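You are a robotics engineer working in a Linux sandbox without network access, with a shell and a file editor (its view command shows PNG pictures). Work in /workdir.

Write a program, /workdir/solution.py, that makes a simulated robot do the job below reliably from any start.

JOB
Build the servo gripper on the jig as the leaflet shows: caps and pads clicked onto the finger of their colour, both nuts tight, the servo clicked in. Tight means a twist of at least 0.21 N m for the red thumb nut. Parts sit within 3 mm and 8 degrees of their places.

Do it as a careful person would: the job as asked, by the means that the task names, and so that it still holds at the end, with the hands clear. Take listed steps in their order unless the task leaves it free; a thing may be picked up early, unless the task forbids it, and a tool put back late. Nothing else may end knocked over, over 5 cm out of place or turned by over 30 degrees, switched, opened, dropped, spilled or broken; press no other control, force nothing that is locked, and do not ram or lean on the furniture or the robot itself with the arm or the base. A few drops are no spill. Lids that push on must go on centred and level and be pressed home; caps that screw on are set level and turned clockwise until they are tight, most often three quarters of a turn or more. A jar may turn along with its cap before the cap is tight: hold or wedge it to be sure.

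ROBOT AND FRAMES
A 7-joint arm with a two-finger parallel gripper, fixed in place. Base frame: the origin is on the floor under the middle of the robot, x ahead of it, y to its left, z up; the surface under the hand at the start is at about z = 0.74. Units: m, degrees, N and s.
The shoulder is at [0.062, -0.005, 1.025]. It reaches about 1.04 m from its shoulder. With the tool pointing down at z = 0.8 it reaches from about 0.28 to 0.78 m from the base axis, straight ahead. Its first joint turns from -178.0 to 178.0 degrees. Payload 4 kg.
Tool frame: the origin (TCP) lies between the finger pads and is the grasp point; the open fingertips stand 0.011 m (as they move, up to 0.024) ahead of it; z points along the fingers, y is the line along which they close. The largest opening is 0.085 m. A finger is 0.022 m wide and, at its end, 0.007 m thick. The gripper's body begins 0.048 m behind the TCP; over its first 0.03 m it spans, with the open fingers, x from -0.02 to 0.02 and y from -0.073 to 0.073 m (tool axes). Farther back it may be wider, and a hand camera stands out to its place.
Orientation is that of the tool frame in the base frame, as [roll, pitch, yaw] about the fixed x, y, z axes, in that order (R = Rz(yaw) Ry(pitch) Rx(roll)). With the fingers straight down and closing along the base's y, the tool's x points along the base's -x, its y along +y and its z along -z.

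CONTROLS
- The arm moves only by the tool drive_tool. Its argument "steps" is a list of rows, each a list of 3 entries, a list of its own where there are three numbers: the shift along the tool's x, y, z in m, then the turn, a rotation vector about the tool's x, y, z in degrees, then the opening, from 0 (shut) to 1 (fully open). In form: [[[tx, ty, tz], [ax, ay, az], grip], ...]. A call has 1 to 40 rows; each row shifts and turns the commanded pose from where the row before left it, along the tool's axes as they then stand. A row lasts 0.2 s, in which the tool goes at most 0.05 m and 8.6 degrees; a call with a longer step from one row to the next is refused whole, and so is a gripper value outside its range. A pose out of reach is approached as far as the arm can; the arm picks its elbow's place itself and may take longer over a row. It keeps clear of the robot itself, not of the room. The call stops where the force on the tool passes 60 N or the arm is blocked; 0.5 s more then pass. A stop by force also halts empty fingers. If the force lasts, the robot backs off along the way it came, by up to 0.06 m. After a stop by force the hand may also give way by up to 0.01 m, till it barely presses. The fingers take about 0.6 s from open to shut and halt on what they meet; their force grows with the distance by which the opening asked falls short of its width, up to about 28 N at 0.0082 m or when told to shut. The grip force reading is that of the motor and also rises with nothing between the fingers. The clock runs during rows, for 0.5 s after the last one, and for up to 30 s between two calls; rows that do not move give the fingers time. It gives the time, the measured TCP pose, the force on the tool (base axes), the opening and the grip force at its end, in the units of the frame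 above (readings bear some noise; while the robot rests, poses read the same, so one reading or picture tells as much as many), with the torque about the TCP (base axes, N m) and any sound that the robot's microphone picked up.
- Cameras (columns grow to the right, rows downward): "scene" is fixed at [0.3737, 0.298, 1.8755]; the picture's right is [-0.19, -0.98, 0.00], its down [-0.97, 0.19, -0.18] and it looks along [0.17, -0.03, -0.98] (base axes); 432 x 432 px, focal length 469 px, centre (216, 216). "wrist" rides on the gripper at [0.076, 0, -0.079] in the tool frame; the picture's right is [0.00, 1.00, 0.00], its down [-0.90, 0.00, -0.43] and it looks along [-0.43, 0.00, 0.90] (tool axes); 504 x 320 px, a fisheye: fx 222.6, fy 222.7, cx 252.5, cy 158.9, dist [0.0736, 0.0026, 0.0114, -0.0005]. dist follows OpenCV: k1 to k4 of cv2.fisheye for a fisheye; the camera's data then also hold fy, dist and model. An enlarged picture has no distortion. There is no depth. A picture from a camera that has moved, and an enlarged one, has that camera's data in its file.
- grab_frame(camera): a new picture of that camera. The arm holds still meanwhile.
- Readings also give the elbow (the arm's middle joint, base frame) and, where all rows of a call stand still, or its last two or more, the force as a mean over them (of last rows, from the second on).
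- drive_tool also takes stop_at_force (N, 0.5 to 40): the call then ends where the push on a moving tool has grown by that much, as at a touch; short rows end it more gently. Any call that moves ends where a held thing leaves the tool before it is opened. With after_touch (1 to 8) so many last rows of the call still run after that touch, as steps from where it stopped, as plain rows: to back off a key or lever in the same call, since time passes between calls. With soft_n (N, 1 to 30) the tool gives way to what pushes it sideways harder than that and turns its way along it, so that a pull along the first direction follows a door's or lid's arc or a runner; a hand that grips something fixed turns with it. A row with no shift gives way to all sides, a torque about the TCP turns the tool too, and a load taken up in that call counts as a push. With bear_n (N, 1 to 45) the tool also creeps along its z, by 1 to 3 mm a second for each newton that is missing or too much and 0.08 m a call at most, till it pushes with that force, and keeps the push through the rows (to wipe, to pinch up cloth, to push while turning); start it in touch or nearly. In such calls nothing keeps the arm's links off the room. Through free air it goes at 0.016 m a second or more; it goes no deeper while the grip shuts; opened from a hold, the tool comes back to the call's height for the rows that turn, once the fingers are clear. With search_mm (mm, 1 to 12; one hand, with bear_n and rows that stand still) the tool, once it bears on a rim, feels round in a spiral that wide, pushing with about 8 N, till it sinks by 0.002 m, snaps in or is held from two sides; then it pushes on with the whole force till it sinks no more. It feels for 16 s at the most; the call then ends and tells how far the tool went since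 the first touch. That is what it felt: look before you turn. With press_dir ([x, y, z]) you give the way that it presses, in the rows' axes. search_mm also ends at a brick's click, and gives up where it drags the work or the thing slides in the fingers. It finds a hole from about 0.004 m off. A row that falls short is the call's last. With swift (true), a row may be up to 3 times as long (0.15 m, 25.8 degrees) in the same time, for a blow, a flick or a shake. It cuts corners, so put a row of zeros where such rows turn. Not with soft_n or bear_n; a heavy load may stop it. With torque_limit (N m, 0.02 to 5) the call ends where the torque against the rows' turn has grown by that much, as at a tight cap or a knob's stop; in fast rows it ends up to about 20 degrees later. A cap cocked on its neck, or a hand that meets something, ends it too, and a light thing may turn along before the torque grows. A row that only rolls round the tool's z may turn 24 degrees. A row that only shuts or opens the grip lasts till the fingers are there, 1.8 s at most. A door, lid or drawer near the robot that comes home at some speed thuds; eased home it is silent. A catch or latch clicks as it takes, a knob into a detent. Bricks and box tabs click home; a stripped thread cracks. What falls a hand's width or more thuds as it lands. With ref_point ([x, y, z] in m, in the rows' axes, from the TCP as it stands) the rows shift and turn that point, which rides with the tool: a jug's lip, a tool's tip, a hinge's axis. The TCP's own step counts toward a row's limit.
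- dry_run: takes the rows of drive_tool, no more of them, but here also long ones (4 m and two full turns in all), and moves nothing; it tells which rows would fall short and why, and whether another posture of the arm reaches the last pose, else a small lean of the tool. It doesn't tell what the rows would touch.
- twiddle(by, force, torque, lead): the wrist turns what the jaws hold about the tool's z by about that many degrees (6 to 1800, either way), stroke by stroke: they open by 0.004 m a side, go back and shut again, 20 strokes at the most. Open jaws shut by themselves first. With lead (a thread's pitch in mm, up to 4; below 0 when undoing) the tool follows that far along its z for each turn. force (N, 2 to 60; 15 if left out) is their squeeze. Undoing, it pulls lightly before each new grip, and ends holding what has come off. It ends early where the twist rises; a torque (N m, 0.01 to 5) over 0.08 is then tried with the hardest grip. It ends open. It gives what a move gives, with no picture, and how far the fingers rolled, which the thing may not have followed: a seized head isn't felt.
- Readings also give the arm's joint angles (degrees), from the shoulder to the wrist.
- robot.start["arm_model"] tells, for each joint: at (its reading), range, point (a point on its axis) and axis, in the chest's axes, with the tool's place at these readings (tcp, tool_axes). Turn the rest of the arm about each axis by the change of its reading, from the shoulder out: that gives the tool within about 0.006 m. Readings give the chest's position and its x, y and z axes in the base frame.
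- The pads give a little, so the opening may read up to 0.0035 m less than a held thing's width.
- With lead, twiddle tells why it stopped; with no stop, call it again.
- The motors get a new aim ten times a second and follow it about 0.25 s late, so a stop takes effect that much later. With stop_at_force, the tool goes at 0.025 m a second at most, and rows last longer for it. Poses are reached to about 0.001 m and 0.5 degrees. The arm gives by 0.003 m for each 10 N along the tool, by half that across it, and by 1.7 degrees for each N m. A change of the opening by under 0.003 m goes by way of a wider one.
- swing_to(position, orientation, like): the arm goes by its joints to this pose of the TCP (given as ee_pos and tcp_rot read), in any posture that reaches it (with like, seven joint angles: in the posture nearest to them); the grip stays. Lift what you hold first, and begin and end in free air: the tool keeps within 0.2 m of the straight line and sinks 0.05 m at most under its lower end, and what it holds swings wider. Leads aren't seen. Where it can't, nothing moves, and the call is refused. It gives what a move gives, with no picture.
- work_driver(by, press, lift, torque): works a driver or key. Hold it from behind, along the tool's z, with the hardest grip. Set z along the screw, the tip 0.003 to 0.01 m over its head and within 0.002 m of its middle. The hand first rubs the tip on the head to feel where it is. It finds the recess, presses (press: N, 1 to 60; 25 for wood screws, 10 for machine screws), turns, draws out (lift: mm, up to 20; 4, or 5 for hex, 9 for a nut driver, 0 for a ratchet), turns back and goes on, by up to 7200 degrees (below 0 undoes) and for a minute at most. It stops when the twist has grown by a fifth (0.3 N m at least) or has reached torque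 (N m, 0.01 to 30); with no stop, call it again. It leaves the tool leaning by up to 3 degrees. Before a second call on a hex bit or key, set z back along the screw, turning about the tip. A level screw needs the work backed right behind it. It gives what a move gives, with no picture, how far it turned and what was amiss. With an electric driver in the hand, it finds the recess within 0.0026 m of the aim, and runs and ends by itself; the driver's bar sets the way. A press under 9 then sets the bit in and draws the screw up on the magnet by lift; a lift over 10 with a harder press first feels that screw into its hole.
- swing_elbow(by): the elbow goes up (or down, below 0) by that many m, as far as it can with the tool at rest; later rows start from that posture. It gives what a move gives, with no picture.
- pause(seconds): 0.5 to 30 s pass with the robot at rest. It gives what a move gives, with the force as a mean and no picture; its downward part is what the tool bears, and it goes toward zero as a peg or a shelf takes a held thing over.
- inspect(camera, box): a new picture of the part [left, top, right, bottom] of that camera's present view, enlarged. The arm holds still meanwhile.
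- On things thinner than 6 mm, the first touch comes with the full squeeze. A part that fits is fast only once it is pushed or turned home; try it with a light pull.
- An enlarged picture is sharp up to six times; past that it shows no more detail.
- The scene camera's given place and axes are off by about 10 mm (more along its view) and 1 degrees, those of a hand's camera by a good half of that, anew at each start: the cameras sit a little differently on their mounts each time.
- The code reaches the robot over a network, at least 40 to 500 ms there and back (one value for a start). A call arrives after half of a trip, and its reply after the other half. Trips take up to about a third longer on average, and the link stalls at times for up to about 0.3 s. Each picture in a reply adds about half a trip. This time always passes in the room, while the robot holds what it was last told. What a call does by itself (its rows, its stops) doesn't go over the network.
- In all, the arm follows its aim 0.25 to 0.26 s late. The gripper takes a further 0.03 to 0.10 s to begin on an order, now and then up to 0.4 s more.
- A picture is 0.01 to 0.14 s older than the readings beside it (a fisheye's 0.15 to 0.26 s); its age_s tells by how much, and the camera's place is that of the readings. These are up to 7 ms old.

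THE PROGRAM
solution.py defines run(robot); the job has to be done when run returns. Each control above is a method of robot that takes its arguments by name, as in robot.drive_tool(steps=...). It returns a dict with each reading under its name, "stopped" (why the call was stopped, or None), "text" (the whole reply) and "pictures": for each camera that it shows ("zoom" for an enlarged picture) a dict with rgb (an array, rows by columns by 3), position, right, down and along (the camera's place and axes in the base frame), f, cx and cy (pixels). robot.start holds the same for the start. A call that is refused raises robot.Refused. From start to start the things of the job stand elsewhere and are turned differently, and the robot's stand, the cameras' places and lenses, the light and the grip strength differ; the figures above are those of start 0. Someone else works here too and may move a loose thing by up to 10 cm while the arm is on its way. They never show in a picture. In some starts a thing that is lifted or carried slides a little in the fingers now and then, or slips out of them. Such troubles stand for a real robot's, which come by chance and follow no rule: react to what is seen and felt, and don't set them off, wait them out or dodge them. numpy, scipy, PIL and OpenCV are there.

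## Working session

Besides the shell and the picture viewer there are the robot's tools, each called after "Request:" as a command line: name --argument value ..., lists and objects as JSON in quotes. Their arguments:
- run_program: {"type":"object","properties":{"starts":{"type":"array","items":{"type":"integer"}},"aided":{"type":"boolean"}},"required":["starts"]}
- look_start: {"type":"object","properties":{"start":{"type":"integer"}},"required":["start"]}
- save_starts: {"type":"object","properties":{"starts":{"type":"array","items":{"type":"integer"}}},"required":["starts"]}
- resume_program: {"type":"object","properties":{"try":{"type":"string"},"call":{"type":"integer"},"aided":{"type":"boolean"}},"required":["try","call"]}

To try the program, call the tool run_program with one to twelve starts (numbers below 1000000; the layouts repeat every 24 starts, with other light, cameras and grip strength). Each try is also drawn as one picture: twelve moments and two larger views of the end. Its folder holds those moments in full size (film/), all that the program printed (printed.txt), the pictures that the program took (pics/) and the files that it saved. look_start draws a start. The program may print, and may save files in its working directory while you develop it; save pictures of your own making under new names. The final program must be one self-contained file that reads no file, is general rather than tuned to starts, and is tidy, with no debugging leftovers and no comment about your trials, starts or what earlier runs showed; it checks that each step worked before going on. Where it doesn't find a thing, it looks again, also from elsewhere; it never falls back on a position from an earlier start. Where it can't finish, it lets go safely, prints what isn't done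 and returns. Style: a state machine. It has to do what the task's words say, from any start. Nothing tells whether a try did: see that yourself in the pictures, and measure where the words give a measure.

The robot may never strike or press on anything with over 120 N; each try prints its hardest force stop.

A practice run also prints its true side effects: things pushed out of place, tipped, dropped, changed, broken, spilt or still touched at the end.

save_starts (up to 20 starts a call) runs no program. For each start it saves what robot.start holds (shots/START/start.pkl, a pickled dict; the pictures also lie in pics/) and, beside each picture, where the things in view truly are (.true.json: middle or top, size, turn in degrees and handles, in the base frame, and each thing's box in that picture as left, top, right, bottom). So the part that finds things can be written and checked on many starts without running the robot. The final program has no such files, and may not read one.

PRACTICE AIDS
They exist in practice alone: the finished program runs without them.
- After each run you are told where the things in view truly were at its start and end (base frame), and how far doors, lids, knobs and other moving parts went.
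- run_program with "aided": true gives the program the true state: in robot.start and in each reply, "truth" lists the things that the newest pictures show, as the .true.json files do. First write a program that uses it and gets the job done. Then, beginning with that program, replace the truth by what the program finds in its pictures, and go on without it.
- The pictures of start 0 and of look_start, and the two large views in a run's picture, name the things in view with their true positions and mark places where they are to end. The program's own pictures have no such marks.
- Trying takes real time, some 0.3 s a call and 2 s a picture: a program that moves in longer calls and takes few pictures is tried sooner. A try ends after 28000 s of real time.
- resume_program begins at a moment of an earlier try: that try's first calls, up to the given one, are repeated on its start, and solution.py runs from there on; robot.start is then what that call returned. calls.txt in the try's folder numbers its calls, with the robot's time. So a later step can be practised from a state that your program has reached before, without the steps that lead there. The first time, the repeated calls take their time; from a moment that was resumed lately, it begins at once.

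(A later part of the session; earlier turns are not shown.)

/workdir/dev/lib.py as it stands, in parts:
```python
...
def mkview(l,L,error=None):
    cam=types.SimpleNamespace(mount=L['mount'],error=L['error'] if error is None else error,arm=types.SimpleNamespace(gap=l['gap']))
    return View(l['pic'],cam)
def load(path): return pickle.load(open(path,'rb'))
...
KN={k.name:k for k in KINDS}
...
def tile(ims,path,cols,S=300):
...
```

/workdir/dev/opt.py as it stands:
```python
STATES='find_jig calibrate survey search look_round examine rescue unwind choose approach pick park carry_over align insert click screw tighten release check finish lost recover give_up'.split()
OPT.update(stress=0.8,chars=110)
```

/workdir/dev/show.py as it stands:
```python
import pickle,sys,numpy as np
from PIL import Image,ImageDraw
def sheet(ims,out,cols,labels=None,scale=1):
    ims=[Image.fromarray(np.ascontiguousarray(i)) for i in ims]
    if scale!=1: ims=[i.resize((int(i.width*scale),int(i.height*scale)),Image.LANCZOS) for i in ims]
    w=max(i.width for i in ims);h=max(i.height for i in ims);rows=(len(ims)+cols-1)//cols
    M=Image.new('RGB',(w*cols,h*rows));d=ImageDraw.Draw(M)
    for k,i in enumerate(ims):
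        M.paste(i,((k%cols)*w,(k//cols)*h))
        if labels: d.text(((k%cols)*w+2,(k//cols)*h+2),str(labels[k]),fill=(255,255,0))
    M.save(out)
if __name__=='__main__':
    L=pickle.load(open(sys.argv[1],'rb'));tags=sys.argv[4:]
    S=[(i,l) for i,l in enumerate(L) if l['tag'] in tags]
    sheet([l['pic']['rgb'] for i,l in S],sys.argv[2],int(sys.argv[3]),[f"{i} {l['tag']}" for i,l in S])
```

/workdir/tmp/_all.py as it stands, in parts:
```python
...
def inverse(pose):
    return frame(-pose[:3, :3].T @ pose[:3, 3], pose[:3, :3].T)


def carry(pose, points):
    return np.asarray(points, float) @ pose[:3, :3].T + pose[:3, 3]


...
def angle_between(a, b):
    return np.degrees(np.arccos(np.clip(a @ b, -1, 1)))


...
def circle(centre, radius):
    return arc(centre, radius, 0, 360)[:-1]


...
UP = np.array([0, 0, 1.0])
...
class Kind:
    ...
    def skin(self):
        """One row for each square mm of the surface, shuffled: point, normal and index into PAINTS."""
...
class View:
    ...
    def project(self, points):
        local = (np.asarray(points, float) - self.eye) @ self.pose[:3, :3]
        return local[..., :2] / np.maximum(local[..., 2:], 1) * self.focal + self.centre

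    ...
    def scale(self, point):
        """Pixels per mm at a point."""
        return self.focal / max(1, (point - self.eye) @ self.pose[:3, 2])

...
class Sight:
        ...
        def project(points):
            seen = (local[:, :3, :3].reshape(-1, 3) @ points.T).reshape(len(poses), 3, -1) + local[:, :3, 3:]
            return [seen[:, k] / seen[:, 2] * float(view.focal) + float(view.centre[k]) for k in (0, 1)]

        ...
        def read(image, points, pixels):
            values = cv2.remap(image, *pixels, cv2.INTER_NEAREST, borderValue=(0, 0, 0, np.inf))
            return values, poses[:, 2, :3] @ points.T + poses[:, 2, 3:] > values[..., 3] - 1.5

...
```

```bash
cd /workdir && cat dev/trace.py dev/lib.py dev/ed.py dev/pics.py; cat tmp/f3.py; ls runs | tail -30
```

```text
# ======== development only: logging and resuming ========
import pickle,time,os,re,sys,traceback
OPT=dict(stop=None,resume=None)
exec(open('/workdir/dev/opt.py').read())
def _fmt(p,n=2): return ' '.join(f'{x:.{n}f}' for x in p)
def _six(a,b):
    d=inverse(a)@b;return _fmt(np.r_[d[:3,3],turn_of(d)],1)
def run(robot):
    t0=time.time();log=[];ctx=dict(state='',n=0,pics=0);det=open('detail.txt','w',buffering=1);pend=[]
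    def say(*a,quiet=False):
        flush()
        if not quiet: print(*a)
        print(*a,file=det)
    def flush():
        while pend:
            line,pose=pend.pop(0);print(line.replace('@AIM',_six(B.arm.aim,pose)),file=det)
    st=robot.start
    if OPT['resume']:
        d=os.path.dirname(OPT['resume'])
        st=dict(pickle.load(open(d+'/start.pkl','rb')))
        first_pose=dict(st);st.update({k:v for k,v in robot.pause(seconds=0.5).items() if k!='pictures'});ctx['n']=OPT.get('call',0)+1
    pickle.dump(first_pose if OPT['resume'] else st,open('start.pkl','wb'))
    class R:
        start=st;Refused=robot.Refused
        def __getattr__(s,n):
            f=getattr(robot,n)
            def call(**k):
                flush();ctx['n']+=1
                try: o=f(**k)
                except robot.Refused as e: say('   REFUSED',n,e);raise
                if n=='inspect':
                    ctx['pics']+=1
                    log.append(dict(pic=o['pictures']['zoom'],pose=B.arm.pose,gap=B.arm.gap,tag=ctx['state'],step=20-len(B.todo),grip=getattr(B,'grip',None),place=getattr(B,'place',None),n=ctx['n'],truth=o.get('truth')))
                else:
                    ctx['clock']=o.get('clock')
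                    extra=' / '.join(l for l in o['text'].split('\n') if not re.match(r'(clock|ee_pos|tcp_rot|ft_force|torque|finger_gap|grasp_force|joint angles|elbow|chest|mean force|joints allow|truth)',l) and l.strip())
                    extra=re.sub(r"stopped in row (\d+): the force on the tool changed by as much as was asked; the commanded pose now lies on the row's line, as far along as the tool got",r'STOP\1',extra)[:OPT.get('chars',300)]
                    pose=frame(1000*np.array(o['ee_pos']),Rotation.from_euler('xyz',o['tcp_rot'],degrees=True).as_matrix())
                    ref=B.seat if hasattr(B,'seat') and ctx['state'] in ('insert','screw','tighten','press','click','release','feel_round') else B.grasp.pose if ctx['state']=='pick' else None
                    rel=f"rel[{_six(ref,pose)}]" if ref is not None else f"at[{_fmt(pose[:3,3],0)}]"
                    line=f"   #{ctx['n']} {o['clock']:.0f}s {n.replace('drive_tool','d%d'%len(k.get('steps',[])))} F[{_fmt(o['ft_force'],1)}] Tz {o['torque'][2]:.2f} g{o['finger_gap']*1e3:.1f} {rel} aim[@AIM] q7 {o['joint angles'][6]:.0f} {extra}"
                    pend.append((line,pose))
                    if extra and not re.fullmatch(r'(STOP\d+)? ?/? ?(heard: snap)?( / STOP\d+)?',extra) and not re.search('torque grew by|rose to the torque|it sank and bears',extra): print(line.replace(' aim[@AIM]',''))
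                return o
            return call
    B=Builder(R());G=globals()
    def spy(name,show):
        if name not in G: return
        f=G[name]
        def g(*a,**k):
            o=f(*a,**k);say('   ',name,f'pic{len(log)-1}',show(o,*a),quiet=True);return o
        G[name]=g
    spy('held_pose',lambda o,v,k,g,*r:f'share {o[1]:.2f} mid-shift(tool) {_fmt(carry(o[0],k.middle)-carry(g,k.middle))} turn {_fmt(turn_of(o[0]@inverse(g)))} gap {v.gap:.1f}')
    spy('settle',lambda o,v,t:f'share {o[1]:.2f} score {t.score:.2f} at {_fmt(carry(inverse(B.frames["jig"]),carry(o[0],t.kind.middle))[:2])} moved {apart(o[0],t.pose):.1f}')
    fits=[];looks=[]
    def _fp(o,ss,k,spot):
        fits.append(dict(kind=k.name,spot=spot,pics=list(range(len(log)-len(ss),len(log))),pose=o[0],score=o[1],snap=snap(),tried=list(B.tried)))
        seen.append(f'<{o[1]:.2f} {angle_between(o[0][:3,2],UP):.0f}d z{o[0][2,3]-740:.0f}>')
        return f'fit{len(fits)-1} {k.name} score {o[1]:.2f} tilt {angle_between(o[0][:3,2],UP):.0f} at {_fmt(carry(inverse(B.frames["jig"]),carry(o[0],k.skin[:,:3].mean(0))),0)} spot {_fmt(carry(inverse(B.frames["jig"]),spot),0)}'
    spy('fallen_pose',_fp)
    _sus=Sight.suspects
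    def sus(s):
        o=_sus(s);looks.append(dict(kind=s.kind.name,pic=len(log)-1,snap=snap(),last=B.last_seen));say(f'    suspects pic{len(log)-1}',[_fmt(carry(inverse(B.frames["jig"]),p),0) for p in o],quiet=True);return o
    Sight.suspects=sus
    _loc=G['locate']
    def loc(v,k,p,*a,**kw):
        o=_loc(v,k,p,*a,**kw)
        if ctx['state'] in ('check','finish'): say(f'    locate {k.name} pic{len(log)-1} share {o[1]:.2f} off {_six(p,o[0])}',quiet=True)
        return o
    G['locate']=loc
    def snap():
        return dict(frames=B.frames,error=B.camera.error,mount=B.camera.mount,done=20-len(B.todo),palette=B.palette.__dict__,
            bench={k:(v.copy() if k=='clutter' else v) for k,v in B.bench.__dict__.items() if k in ('places','board','edge','clutter','jig')},
            loose=[(t.kind.name,t.pose,t.score) for t in B.bench.loose],built=[(t.kind.name,t.pose,t.score) for t in B.bench.built],aim=B.arm.aim,opening=B.arm.opening,lens=B.camera.lens,model=B.model.__dict__)
    if OPT['resume']:
        S=pickle.load(open(OPT['resume'],'rb'));K={k.name:k for k in KINDS}
        B.frames=S['frames'];B.camera.error=S['error'];B.camera.mount=S['mount'];B.camera.lens=S['lens'];B.todo=list(LEAFLET)[S['done']:]
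        B.palette=Palette.__new__(Palette);B.palette.__dict__.update(S['palette']);B.model.__dict__.update(S['model'])
        b=B.bench=Bench.__new__(Bench);b.__dict__.update(S['bench']);b.palette=B.palette;b.plate=Thing(JIG,raised(b.jig,-JIG_HEIGHT))
        b.loose=[Thing(K[n],p,s) for n,p,s in S['loose']];b.built=[Thing(K[n],p,s) for n,p,s in S['built']]
        B.planner=Planner(B.model,b);B.arm.aim=S['aim'];B.arm.opening=S['opening']
    def dump():
        pickle.dump(dict(log=log,fits=fits,looks=looks,error=B.camera.error,mount=B.camera.mount,jig=B.frames.get('jig'),palette=B.palette.__dict__ if hasattr(B,'palette') else None),open('log.pkl','wb'))
    seen=[]
    def wrapstate(name):
        f=getattr(B,name)
        def g():
            flush();ctx['state']=name;done=20-len(B.todo)
            if name=='choose' and ctx.get('saved')!=done:
                ctx['saved']=done;pickle.dump(snap(),open(f'snap{done}.pkl','wb'))
                if seen: print('   ',' '.join(seen));seen.clear()
                say(f"== {done} {B.todo[0].kind.name if B.todo else 'end'} call {ctx['n']} clock {ctx.get('clock')} real {time.time()-t0:.0f} q {B.arm.joints.round()}",quiet=True)
                seen.append(f"{done} {B.todo[0].kind.name if B.todo else 'end'} @{ctx['n']}:")
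                if OPT['stop'] is not None and done>=OPT['stop']: return None
            if name=='pick': gr=B.grasp;say(f"  pick builds={gr.builds} cost {gr.cost:.1f} lean {tilt_of(gr.pose):.0f} twist {B.model.twist(gr.pose):.0f} open {gr.opening:.0f} hold {np.round(gr.hold.point)}",quiet=True)
            else: say('  '+name,quiet=True)
            if name not in QUIET: seen.append(name+(f'({B.trouble})' if name in ('recover','give_up') else ''))
            return f()
        setattr(B,name,g)
    if OPT.get('stress'):
        rng=np.random.default_rng(int(abs(st['ee_pos'][0]*1e5))+OPT.get('seed',0));normal=B.carry_over;quit=B.give_up
        G['MOST_ATTEMPTS']=10
        def carry_over():
            if ctx.get('dropped')==len(B.todo): return normal()
            ctx['dropped']=len(B.todo);kind=B.step.kind
            if rng.random()>OPT['stress']*(0.5 if kind.radius>30 else 1): return normal()
            cost,B.place,play=B.planner.seat(kind,B.grasp.hold,B.grip,B.target)
            poses=B.planner.way(B.arm,raised(B.place@inverse(B.grip),B.step.lead+ABOVE_PINS),(kind,B.grip))
            n=int(rng.integers(0,len(poses)-1));pose=poses[n];tilt=rng.uniform(-28,50) if kind.radius<30 and rng.random()<OPT.get('tilt',0.6) else 0
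            tip=flat(0,0,20);goal=raised(pose@tip@frame(rotation=turn(0,tilt,0))@inverse(tip),12 if tilt else 0)
            if B.planner.lift_needed(B.bench.terrain(2),goal,hand_points(30))>0 or B.planner.strain(goal,0)==np.inf: goal,tilt=pose,0
            B.travel(goal,(kind,B.grip));B.arm.loaded=False;B.arm.opening=min(85,B.arm.gap+20)
            d=poses[min(n+2,len(poses)-1)][:3,3]-pose[:3,3];B.arm.move(flat(d[0],d[1],max(d[2],0))@goal,30,0)
            say(f'    FORCED DROP at {_fmt(carry(inverse(B.frames["jig"]),carry(goal@B.grip,kind.middle)),0)} tilt {tilt:.0f}',quiet=True)
            raise Dropped('forced')
        def give_up():
            if B.arm.loaded or B.bench is None or B.step.kind is PALM or B.step.kind in FINGERS.values(): return quit()
            B.frames.setdefault(B.step.kind.name,B.target);B.todo.pop(0);B.begin_step();return B.choose
        B.carry_over,B.give_up=carry_over,give_up
        _bs=B.begin_step
        _lost=B.lost
        def lost():
            o=_lost();j=carry(inverse(B.frames['jig']),B.last_seen)[:2];B.unsearched=sorted(B.unsearched,key=lambda s:np.linalg.norm(s-j))[:4];return o
        B.lost=lost
    QUIET=('choose','carry_over','align','release','check','click','look_round','examine','approach','pick','tighten')
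    for name in STATES:
        if hasattr(B,name): wrapstate(name)
    if OPT['resume']: B.find_jig=B.choose
    try: B.run()
    except Exception: traceback.print_exc(file=sys.stdout)
    finally:
        flush();dump();print('   ',' '.join(seen))
        say(f"END done {20-len(B.todo)} calls {ctx['n']} pics {ctx['pics']} real {time.time()-t0:.0f}")
import glob,pickle,json,sys,types,time
sys.path.insert(0,'/workdir/dev')
src=''.join(open(f).read() for f in sorted(glob.glob('/workdir/src/[a-z]_*.py')))
open('/workdir/tmp/_all.py','w').write(src)
exec(compile(src,'/workdir/tmp/_all.py','exec'))
from show import sheet
def mkview(l,L,error=None):
    cam=types.SimpleNamespace(mount=L['mount'],error=L['error'] if error is None else error,arm=types.SimpleNamespace(gap=l['gap']))
    return View(l['pic'],cam)
def load(path): return pickle.load(open(path,'rb'))
NAMES={'black palm plate':(PALM,(0,0)),'orange finger':(FINGERS['orange'],(-17,62)),'green finger':(FINGERS['green'],(17,62)),
 'orange gear arm':(GEAR_ARMS['orange'],(23.3,6.5)),'green gear arm':(GEAR_ARMS['green'],(-23,8)),'white link':(LINK,(0,0)),'brass pinion':(PINION,(0,0)),
 'blue cover plate':(COVER,(0,0)),'metal spacer':(SPACER,(0,0)),'orange retaining cap':(CAPS['orange'],(0,0)),'green retaining cap':(CAPS['green'],(0,0)),
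 'orange fingertip pad':(PADS['orange'],(0,0)),'green fingertip pad':(PADS['green'],(0,0)),'red thumb nut':(NUT,(0,0)),'servo':(SERVO,(0,0))}
def truth(s):
    out={}
    for c in ('scene','wrist'):
        for t in json.load(open(f'/workdir/shots/{s}/pics/000_{c}.true.json'))['things']:
            if t['name'] in NAMES:
                k,o=NAMES[t['name']]
                out[(t['name'],tuple(t['centre']))]=(k,flat(t['centre'][0]*1e3,t['centre'][1]*1e3,740,t['yaw'])@flat(-o[0],-o[1],0))
            else: print('unknown',t['name'])
    return list(out.values())
KN={k.name:k for k in KINDS}
def mkbench(S):
    pal=Palette.__new__(Palette);pal.__dict__.update(S['palette'])
    b=Bench.__new__(Bench);b.__dict__.update(S['bench']);b.palette=pal;b.plate=Thing(JIG,raised(b.jig,-JIG_HEIGHT))
    b.loose=[Thing(KN[n],p,s) for n,p,s in S['loose']];b.built=[Thing(KN[n],p,s) for n,p,s in S['built']]
    return b
def draw(v,k,pose,up=1):
    im=cv2.resize(v.rgb.astype(np.uint8),None,fx=up,fy=up,interpolation=cv2.INTER_CUBIC);c=k.creases;eye=carry(inverse(pose),v.eye)
    vis=np.maximum(((eye-c[:,:3])*c[:,6:9]).sum(1),((eye-c[:,:3])*c[:,9:]).sum(1))>0
    for p,z in zip((v.project(carry(pose,c[vis,:3]))+0.5)*up-0.5,c[vis,2]): cv2.circle(im,tuple(np.rint(p).astype(int).tolist()),1,(0,255,255) if z<3.5 else (255,255,0),-1)
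    return im
def tile(ims,path,cols,S=300):
    out=[]
    for im in ims:
        im,txt=im if isinstance(im,tuple) else (im,'')
        s=S/max(im.shape[:2]);im=cv2.resize(np.ascontiguousarray(im),None,fx=s,fy=s,interpolation=cv2.INTER_AREA)
        c=np.zeros((S,S,3),np.uint8);c[:im.shape[0],:im.shape[1]]=im[:S,:S];cv2.putText(c,txt,(3,13),0,0.42,(255,255,255),1);out.append(c)
    while len(out)%cols: out.append(out[0]*0)
    cv2.imwrite(path,np.vstack([np.hstack(out[k:k+cols]) for k in range(0,len(out),cols)])[...,::-1])
def sub(path,*pairs):
    s=open(path).read()
    for a,b in pairs:
        assert s.count(a)==1,(path,a,s.count(a))
        s=s.replace(a,b)
    open(path,'w').write(s)
def cut(path,start,end,new):
    s=open(path).read();a=s.index(start);b=s.index(end,a) if end else len(s)
    open(path,'w').write(s[:a]+new+s[b:])
import pickle,cv2,numpy as np,sys
# usage: pics.py out cols size run:i,j run:i ...
ims=[];S=int(sys.argv[3]);C=int(sys.argv[2])
for a in sys.argv[4:]:
    r,idx=a.split(':');L=pickle.load(open(f'/workdir/runs/{r}/log.pkl','rb'))
    for i in map(int,idx.split(',')):
        im=np.array(L['log'][i]['pic']['rgb']);s=S/max(im.shape[:2]);im=cv2.resize(im,None,fx=s,fy=s,interpolation=cv2.INTER_AREA)
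        c=np.zeros((S,S,3),np.uint8);c[:im.shape[0],:im.shape[1]]=im;cv2.putText(c,f"{r[:3]}s{r[9:]}:{i} {L['log'][i]['tag']}",(5,16),0,0.5,(255,255,0),1);ims.append(c)
while len(ims)%C: ims.append(ims[0]*0)
cv2.imwrite(sys.argv[1],np.vstack([np.hstack(ims[k:k+C]) for k in range(0,len(ims),C)])[...,::-1])
__name__='x'
exec(open('/workdir/dev/lib.py').read())
r,snap,k='013_start1',18,NUT
S=load(f'/workdir/runs/{r}/snap{snap}.pkl');b=mkbench(S);b.loose=[t for t in b.loose if t.kind is not k]
m=Kinematics.__new__(Kinematics);m.__dict__.update(S['model']);P=Planner(m,b)
cam=Camera.__new__(Camera);cam.mount=S['mount']
def side(k,z,c):
    R=Rotation.align_vectors([z],[[0,0,1]])[0].as_matrix();p=frame(rotation=R);p[:3,3]=c-R@k.skin[:,:3].mean(0);return p
for k,pose in ((NUT,side(NUT,[-0.61,0.79,0],np.array([548,460,754]))),(NUT,side(NUT,[0,0.01,-1],np.array([551,468,747]))),(CAPS['green'],side(CAPS['green'],[0.7,0.7,0],np.array([551,468,748]))),(SERVO,side(SERVO,[-0.67,0.66,-0.34],np.array([356,363,797])))):
    t=time.time();vp=P.viewpoints(cam,pose[:3,3],175);print('views',[(round(m.twist(p)),round(tilt_of(p)),np.round(carry(p,cam.mount[:3,3])-pose[:3,3])) for p in vp],round(time.time()-t,2))
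    t=time.time();g=P.rescue(Thing(k,pose),[]);print(k.name,g and (g.hold.width,round(g.cost,1),round(g.opening),np.round(g.pose[2,:3],2),np.round(righting(g.grip)),np.round(carry(g.grip,k.skin[:,:3].mean(0)),1)),round(time.time()-t,2))
    if g:
        t=time.time();tool=P.parking(k,g.hold,g.grip,g.pose,b.jig);print(' park',np.round(tool[:3,3]),round(m.twist(tool)),round(tilt_of(tool)),carry(tool@g.grip,k.skin[:,:3])[:,2].min().round(1),round(time.time()-t,2))
        arm=Arm.__new__(Arm);arm.model=m;arm.aim=raised(g.pose,30);arm.joints=np.r_[np.zeros(6),m.twist(g.pose)];arm.gap=arm.opening=g.hold.width
        t=time.time();w=P.way(arm,raised(tool,30),(k,g.grip));print(' way',[round(p[2,3]) for p in w],round(time.time()-t,2))
004_start0
005_start0
006_start0
007_start0
008_start1
008_start2
008_start3
008_start4
008_start5
008_start6
009_start0
010_start0
011_start0
012_start0
012_start1
012_start2
013_start0
013_start1
013_start3
013_start4
013_start5
013_start6
014_start1
014_start10
014_start11
014_start2
014_start5
014_start7
014_start8
014_start9
```

```bash
cd /workdir && cat > tmp/g0.py <<'E'
__name__='x'
exec(open('/workdir/dev/lib.py').read())
import collections
for s in (1,2,5,7,8,9,10,11):
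    L=load(f'/workdir/runs/014_start{s}/log.pkl')
    c=collections.defaultdict(list)
    for i,f in enumerate(L['fits']):
        c[f['kind']].append(f"{i}:{f['score']:.2f}/{angle_between(f['pose'][:3,2],UP):.0f}")
    print(s,len(L['log']),len(L['fits']))
    for k,v in c.items(): print('   ',k,len(v),v[0].split(':')[0],'-',v[-1].split(':')[0], ' '.join(x.split(':')[1] for x in v[:8]))
E
python3 tmp/g0.py; ls -la runs/014_start1 | head -20; du -sh runs; free -g; df -h /workdir | tail -1
```

```text
1 269 53
    orange finger 3 0 - 2 1.18/0 1.31/1 1.31/0
    green gear arm 3 3 - 5 1.54/0 1.37/24 1.53/1
    orange gear arm 2 6 - 7 1.35/13 1.55/0
    pinion 1 8 - 8 1.40/1
    link 10 9 - 18 1.40/4 1.42/4 1.43/4 1.44/4 1.44/4 0.03/20 0.07/118 0.53/20
    orange pad 8 19 - 26 0.78/178 1.09/90 1.54/179 1.53/179 1.03/89 1.07/116 1.43/90 1.20/1
    green cap 10 27 - 36 1.35/177 1.51/179 1.32/177 1.50/180 1.14/158 1.19/171 1.17/169 1.18/171
    orange cap 10 37 - 46 1.45/178 1.50/178 1.60/179 1.16/176 1.42/179 1.45/179 1.45/179 1.23/175
    spacer 2 47 - 48 0.96/7 0.97/7
    thumb nut 4 49 - 52 1.36/1 1.45/179 1.09/89 1.32/1
2 289 66
    palm 5 0 - 4 0.80/176 0.82/167 1.23/177 0.75/153 1.34/1
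    orange gear arm 1 5 - 5 1.49/0
    link 1 6 - 6 1.37/2
    green pad 3 7 - 9 1.43/178 0.89/94 0.96/9
    orange pad 9 10 - 18 1.25/180 0.92/98 1.46/180 0.92/97 1.47/180 1.00/90 1.09/116 1.36/90
    green cap 20 19 - 38 1.53/178 1.49/178 1.13/178 1.16/176 1.28/178 1.16/177 1.16/176 1.30/177
    orange cap 10 39 - 48 1.38/178 1.40/178 1.20/165 1.27/166 1.23/167 1.23/168 1.22/165 1.38/178
    spacer 13 49 - 61 0.89/7 0.45/124 0.43/70 0.43/70 0.36/71 0.45/121 0.50/95 0.50/122
    thumb nut 3 62 - 64 1.03/88 1.29/1 1.31/1
    servo 1 65 - 65 0.77/2
5 39 5
    palm 2 0 - 1 0.93/0 1.41/0
    green finger 3 2 - 4 -0.01/5 0.24/73 0.06/56
7 240 49
    orange finger 2 0 - 1 1.33/0 1.33/1
    link 3 2 - 4 1.28/9 1.45/2 1.27/1
    green cap 10 5 - 14 1.46/179 1.32/176 1.16/167 1.14/164 1.15/169 1.16/157 1.14/167 1.45/179
    orange cap 16 15 - 30 0.16/136 0.16/134 -0.05/77 0.04/117 0.18/171 0.14/113 1.13/176 1.25/167
    spacer 15 31 - 45 0.96/3 0.07/56 0.18/61 0.38/76 0.39/56 0.36/58 0.42/76 0.44/76
    thumb nut 1 46 - 46 1.34/1
    servo 2 47 - 48 0.85/59 0.87/0
8 370 82
    pinion 1 0 - 0 1.38/1
    link 7 1 - 7 0.06/82 0.08/91 0.00/60 0.08/83 -0.00/19 -0.06/114 1.35/1
    green pad 4 8 - 11 1.11/146 1.35/180 1.06/90 1.20/1
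    orange pad 8 12 - 19 1.45/90 1.30/179 0.87/89 1.17/176 1.09/90 1.08/117 1.43/89 1.21/1
    green cap 20 20 - 39 1.47/148 1.12/163 1.14/166 1.16/156 1.15/170 1.54/180 1.32/178 1.53/178
    orange cap 19 40 - 58 1.44/179 1.53/179 1.22/165 1.21/165 1.55/180 1.21/167 1.22/166 1.56/179
    spacer 10 59 - 68 0.22/75 0.20/123 0.40/70 0.41/69 0.28/59 0.16/75 0.18/63 0.23/123
    cover 2 69 - 70 0.85/16 1.68/0
    thumb nut 3 71 - 73 1.01/0 1.32/0 1.32/1
    servo 8 74 - 81 0.05/137 0.01/120 0.08/135 -0.01/9 -0.01/28 0.06/147 0.05/175 -0.05/114
9 259 53
    palm 2 0 - 1 0.89/1 1.38/0
    orange finger 2 2 - 3 1.27/6 1.30/1
    orange gear arm 2 4 - 5 1.21/1 1.57/1
    link 1 6 - 6 1.43/0
    green pad 8 7 - 14 1.34/88 1.14/175 0.87/94 1.16/179 1.06/91 1.04/117 1.39/90 1.18/1
    orange pad 5 15 - 19 1.30/178 0.93/93 1.18/175 1.09/90 1.23/0
    green cap 10 20 - 29 1.18/165 1.16/165 1.15/158 1.15/157 1.14/166 1.16/165 1.17/165 1.16/158
    orange cap 10 30 - 39 1.42/180 1.59/178 1.16/176 1.40/178 1.59/179 1.39/178 1.57/179 1.16/173
    spacer 6 40 - 45 0.16/57 0.17/62 0.21/59 0.33/68 0.71/3 0.97/7
    cover 1 46 - 46 1.69/1
    thumb nut 2 47 - 48 0.93/135 1.15/2
    servo 4 49 - 52 0.22/145 0.21/164 0.53/65 0.85/2
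10 390 85
    green finger 2 0 - 1 1.20/1 1.24/1
    orange finger 2 2 - 3 1.17/10 1.33/0
    green gear arm 1 4 - 4 1.48/2
    pinion 3 5 - 7 1.29/127 1.34/1 1.38/1
    green pad 10 8 - 17 1.48/179 0.91/95 1.48/179 0.91/96 1.48/179 1.04/90 1.04/117 1.39/91
    orange pad 9 18 - 26 1.20/176 0.96/91 1.09/117 1.42/90 1.05/120 1.41/90 1.20/171 1.39/90
    green cap 21 27 - 47 0.29/93 0.52/177 1.53/180 1.33/178 1.54/178 1.33/177 1.09/167 1.55/179
    orange cap 18 48 - 65 1.43/178 1.58/179 1.16/176 1.66/178 1.22/164 1.23/163 1.26/170 1.59/180
    spacer 14 66 - 79 0.70/87 0.70/165 0.72/166 0.70/165 0.70/168 0.71/167 0.70/168 0.71/166
    thumb nut 5 80 - 84 1.41/179 1.10/89 1.33/1 1.44/179 0.94/3
11 45 10
    palm 10 0 - 9 1.27/173 0.98/148 0.62/156 1.27/177 0.87/173 1.34/175 0.78/169 1.28/176
total 240844
drwxr-xr-x  4 agent agent      4096 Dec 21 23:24 .
drwxr-xr-x 34 agent agent      4096 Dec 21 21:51 ..
-rw-r--r--  1 agent agent     37812 Jan  1  1970 calls.txt
-rw-r--r--  1 agent agent    184956 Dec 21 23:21 detail.txt
drwxr-xr-x  2 agent agent      4096 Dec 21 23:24 film
-rw-r--r--  1 agent agent   1212971 Jan  1  1970 film.png
-rw-r--r--  1 agent agent 209854126 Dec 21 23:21 log.pkl
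drwxr-xr-x  2 agent agent     20480 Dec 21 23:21 pics
-rw-r--r--  1 agent agent     45492 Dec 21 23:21 printed.txt
-rw-r--r--  1 agent agent   1618015 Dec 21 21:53 snap0.pkl
-rw-r--r--  1 agent agent   1618169 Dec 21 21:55 snap1.pkl
-rw-r--r--  1 agent agent   1619373 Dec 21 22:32 snap10.pkl
-rw-r--r--  1 agent agent   1619352 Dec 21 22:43 snap11.pkl
-rw-r--r--  1 agent agent   1619342 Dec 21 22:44 snap12.pkl
-rw-r--r--  1 agent agent   1619321 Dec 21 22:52 snap13.pkl
-rw-r--r--  1 agent agent   1619311 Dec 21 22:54 snap14.pkl
-rw-r--r--  1 agent agent   1619646 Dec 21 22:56 snap15.pkl
-rw-r--r--  1 agent agent   1619636 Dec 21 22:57 snap16.pkl
-rw-r--r--  1 agent agent   1619788 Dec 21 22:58 snap17.pkl
3.4G	runs
               total        used        free      shared  buff/cache   available
Mem:               3           0           1           0           1           3
Swap:              0           0           0
/dev/vda        252G  4.9G   77G   6% /
```

```bash
cd /workdir && cat > tmp/g1.py <<'E'
__name__='x'
exec(open('/workdir/dev/lib.py').read())
def crop(v,k,pose,half=20,S=240,ov=False):
    c=carry(pose,k.skin[:,:3].mean(0));p=v.project(c);r=half*v.scale(c)
    M=np.array([[S/2/r,0,S/2-p[0]*S/2/r],[0,S/2/r,S/2-p[1]*S/2/r]])
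    im=cv2.warpAffine(v.rgb.astype(np.uint8),M,(S,S),flags=cv2.INTER_CUBIC)
    if ov:
        cr=k.creases;eye=carry(inverse(pose),v.eye)
        vis=np.maximum(((eye-cr[:,:3])*cr[:,6:9]).sum(1),((eye-cr[:,:3])*cr[:,9:]).sum(1))>0
        for q,z in zip(v.project(carry(pose,cr[vis,:3]))@M[:,:2].T+M[:,2],cr[vis,2]): cv2.circle(im,tuple(np.rint(q).astype(int).tolist()),1,(0,255,255) if z<3.5 else (255,255,0),-1)
    return im
if 1:
    ims=[]
    for s,idx in ((1,(27,29,31,37,40)),(2,(19,21,41)),(8,(20,25)),(9,(20,30))):
        L=load(f'/workdir/runs/014_start{s}/log.pkl')
        for i in idx:
            f=L['fits'][i]
            for p in f['pics']: ims.append((crop(mkview(L['log'][p],L),KN[f['kind']],f['pose'],18),f"s{s} f{i} {f['score']:.2f} {angle_between(f['pose'][:3,2],UP):.0f}"))
        del L
    tile(ims,'tmp/o.png',6,240)
E
python3 tmp/g1.py
```

```text
(no output)
```

View /workdir/tmp/o.png

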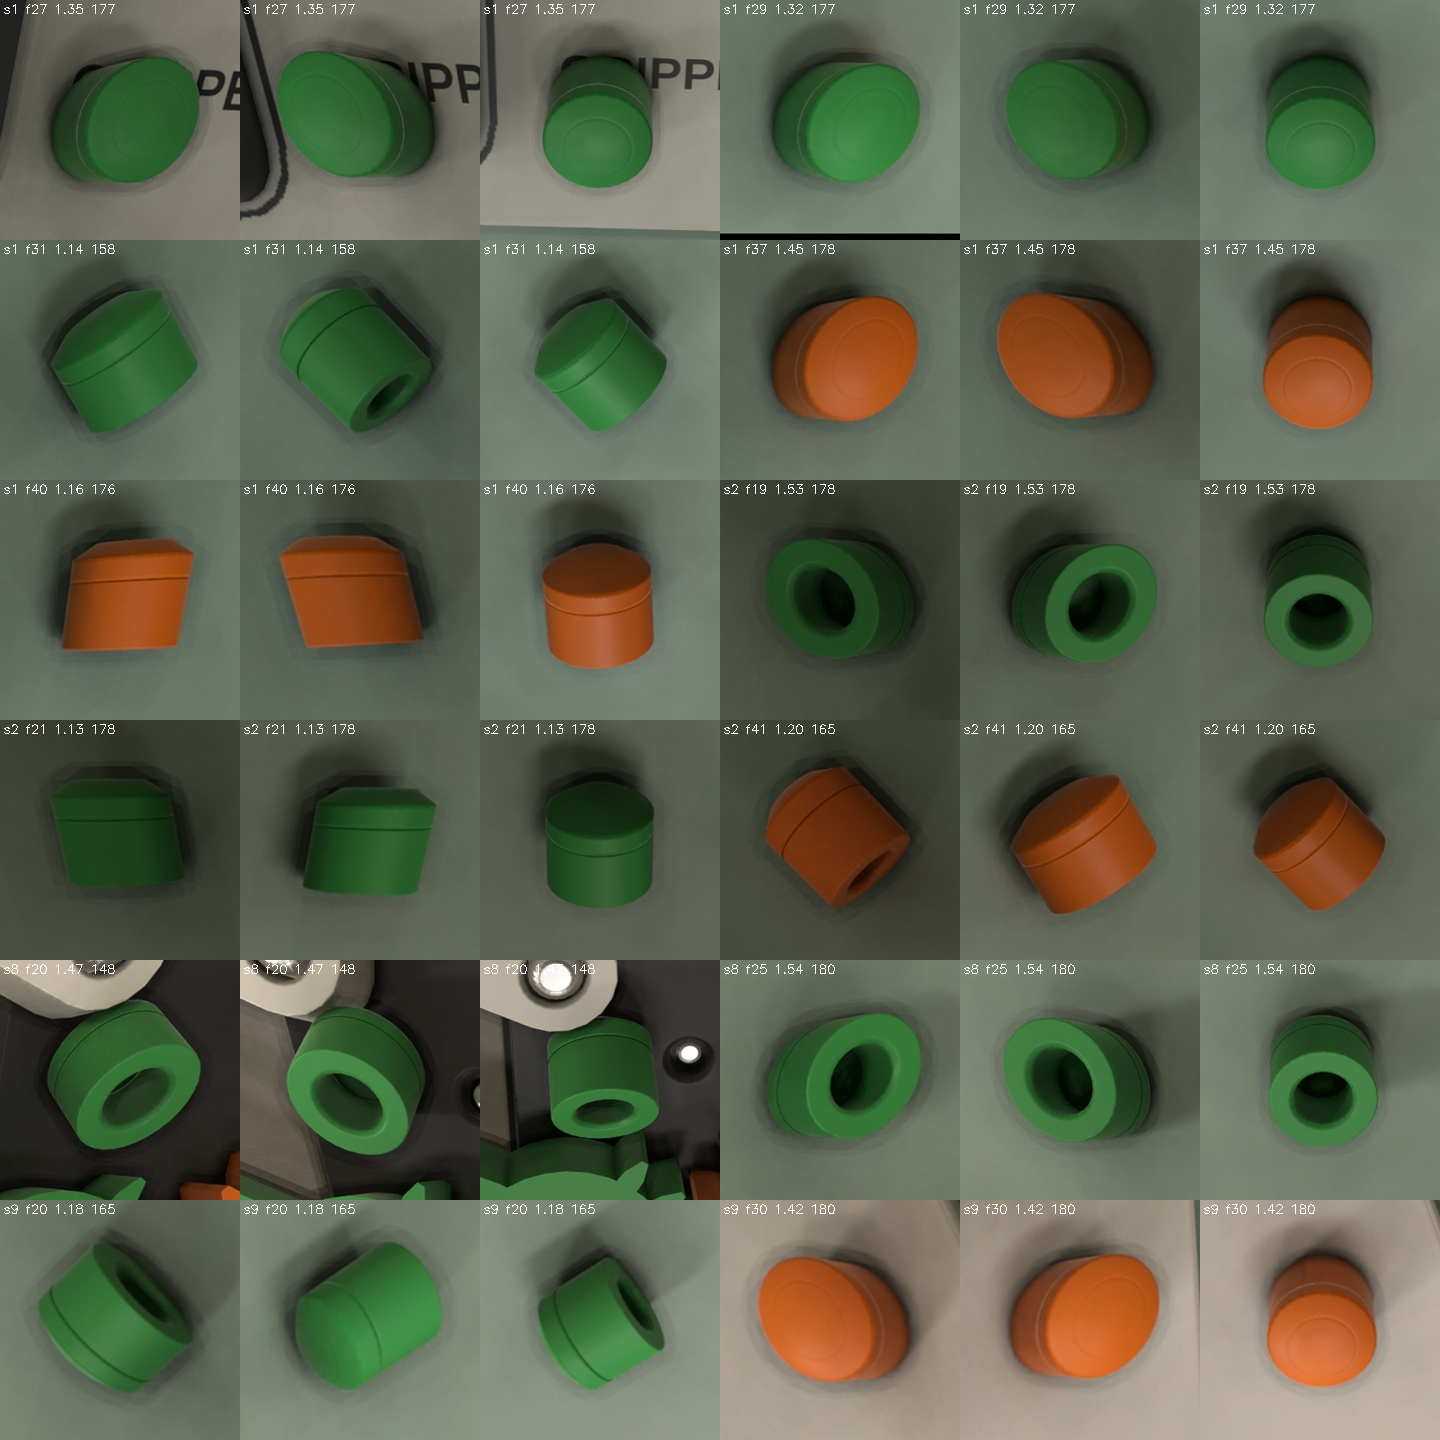

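```bash
cd /workdir && python3 - <<'E'
s=open('tmp/g1.py').read()
a=s.index('def crop');b=s.index('if 1:')
open('dev/lib.py','a').write(s[a:b]+'''def show_fits(sel,path,half=None,cols=6,S=240,ov=False):
    ims=[]
    for s,idx in sel:
        L=load(f'/workdir/runs/{s if isinstance(s,str) else "014_start%d"%s}/log.pkl')
        for i in idx:
            f=L['fits'][i];k=KN[f['kind']]
            for p in f['pics']: ims.append((crop(mkview(L['log'][p],L),k,f['pose'],half or k.radius+10,S,ov),f"s{s} f{i} {f['score']:.2f} {angle_between(f['pose'][:3,2],UP):.0f}"))
        del L
    tile(ims,path,cols,S)
''')
E
cat > tmp/g1.py <<'E'
__name__='x'
exec(open('/workdir/dev/lib.py').read())
show_fits(((1,(19,20,21,23,24,25)),(2,(7,8)),(9,(7,8,9,10))),'tmp/o.png')
show_fits(((2,(49,50,51,55)),(7,(32,34)),(8,(59,61)),(9,(40,43)),(10,(66,67))),'tmp/o2.png')
E
python3 tmp/g1.py
```

```text
(no output)
```

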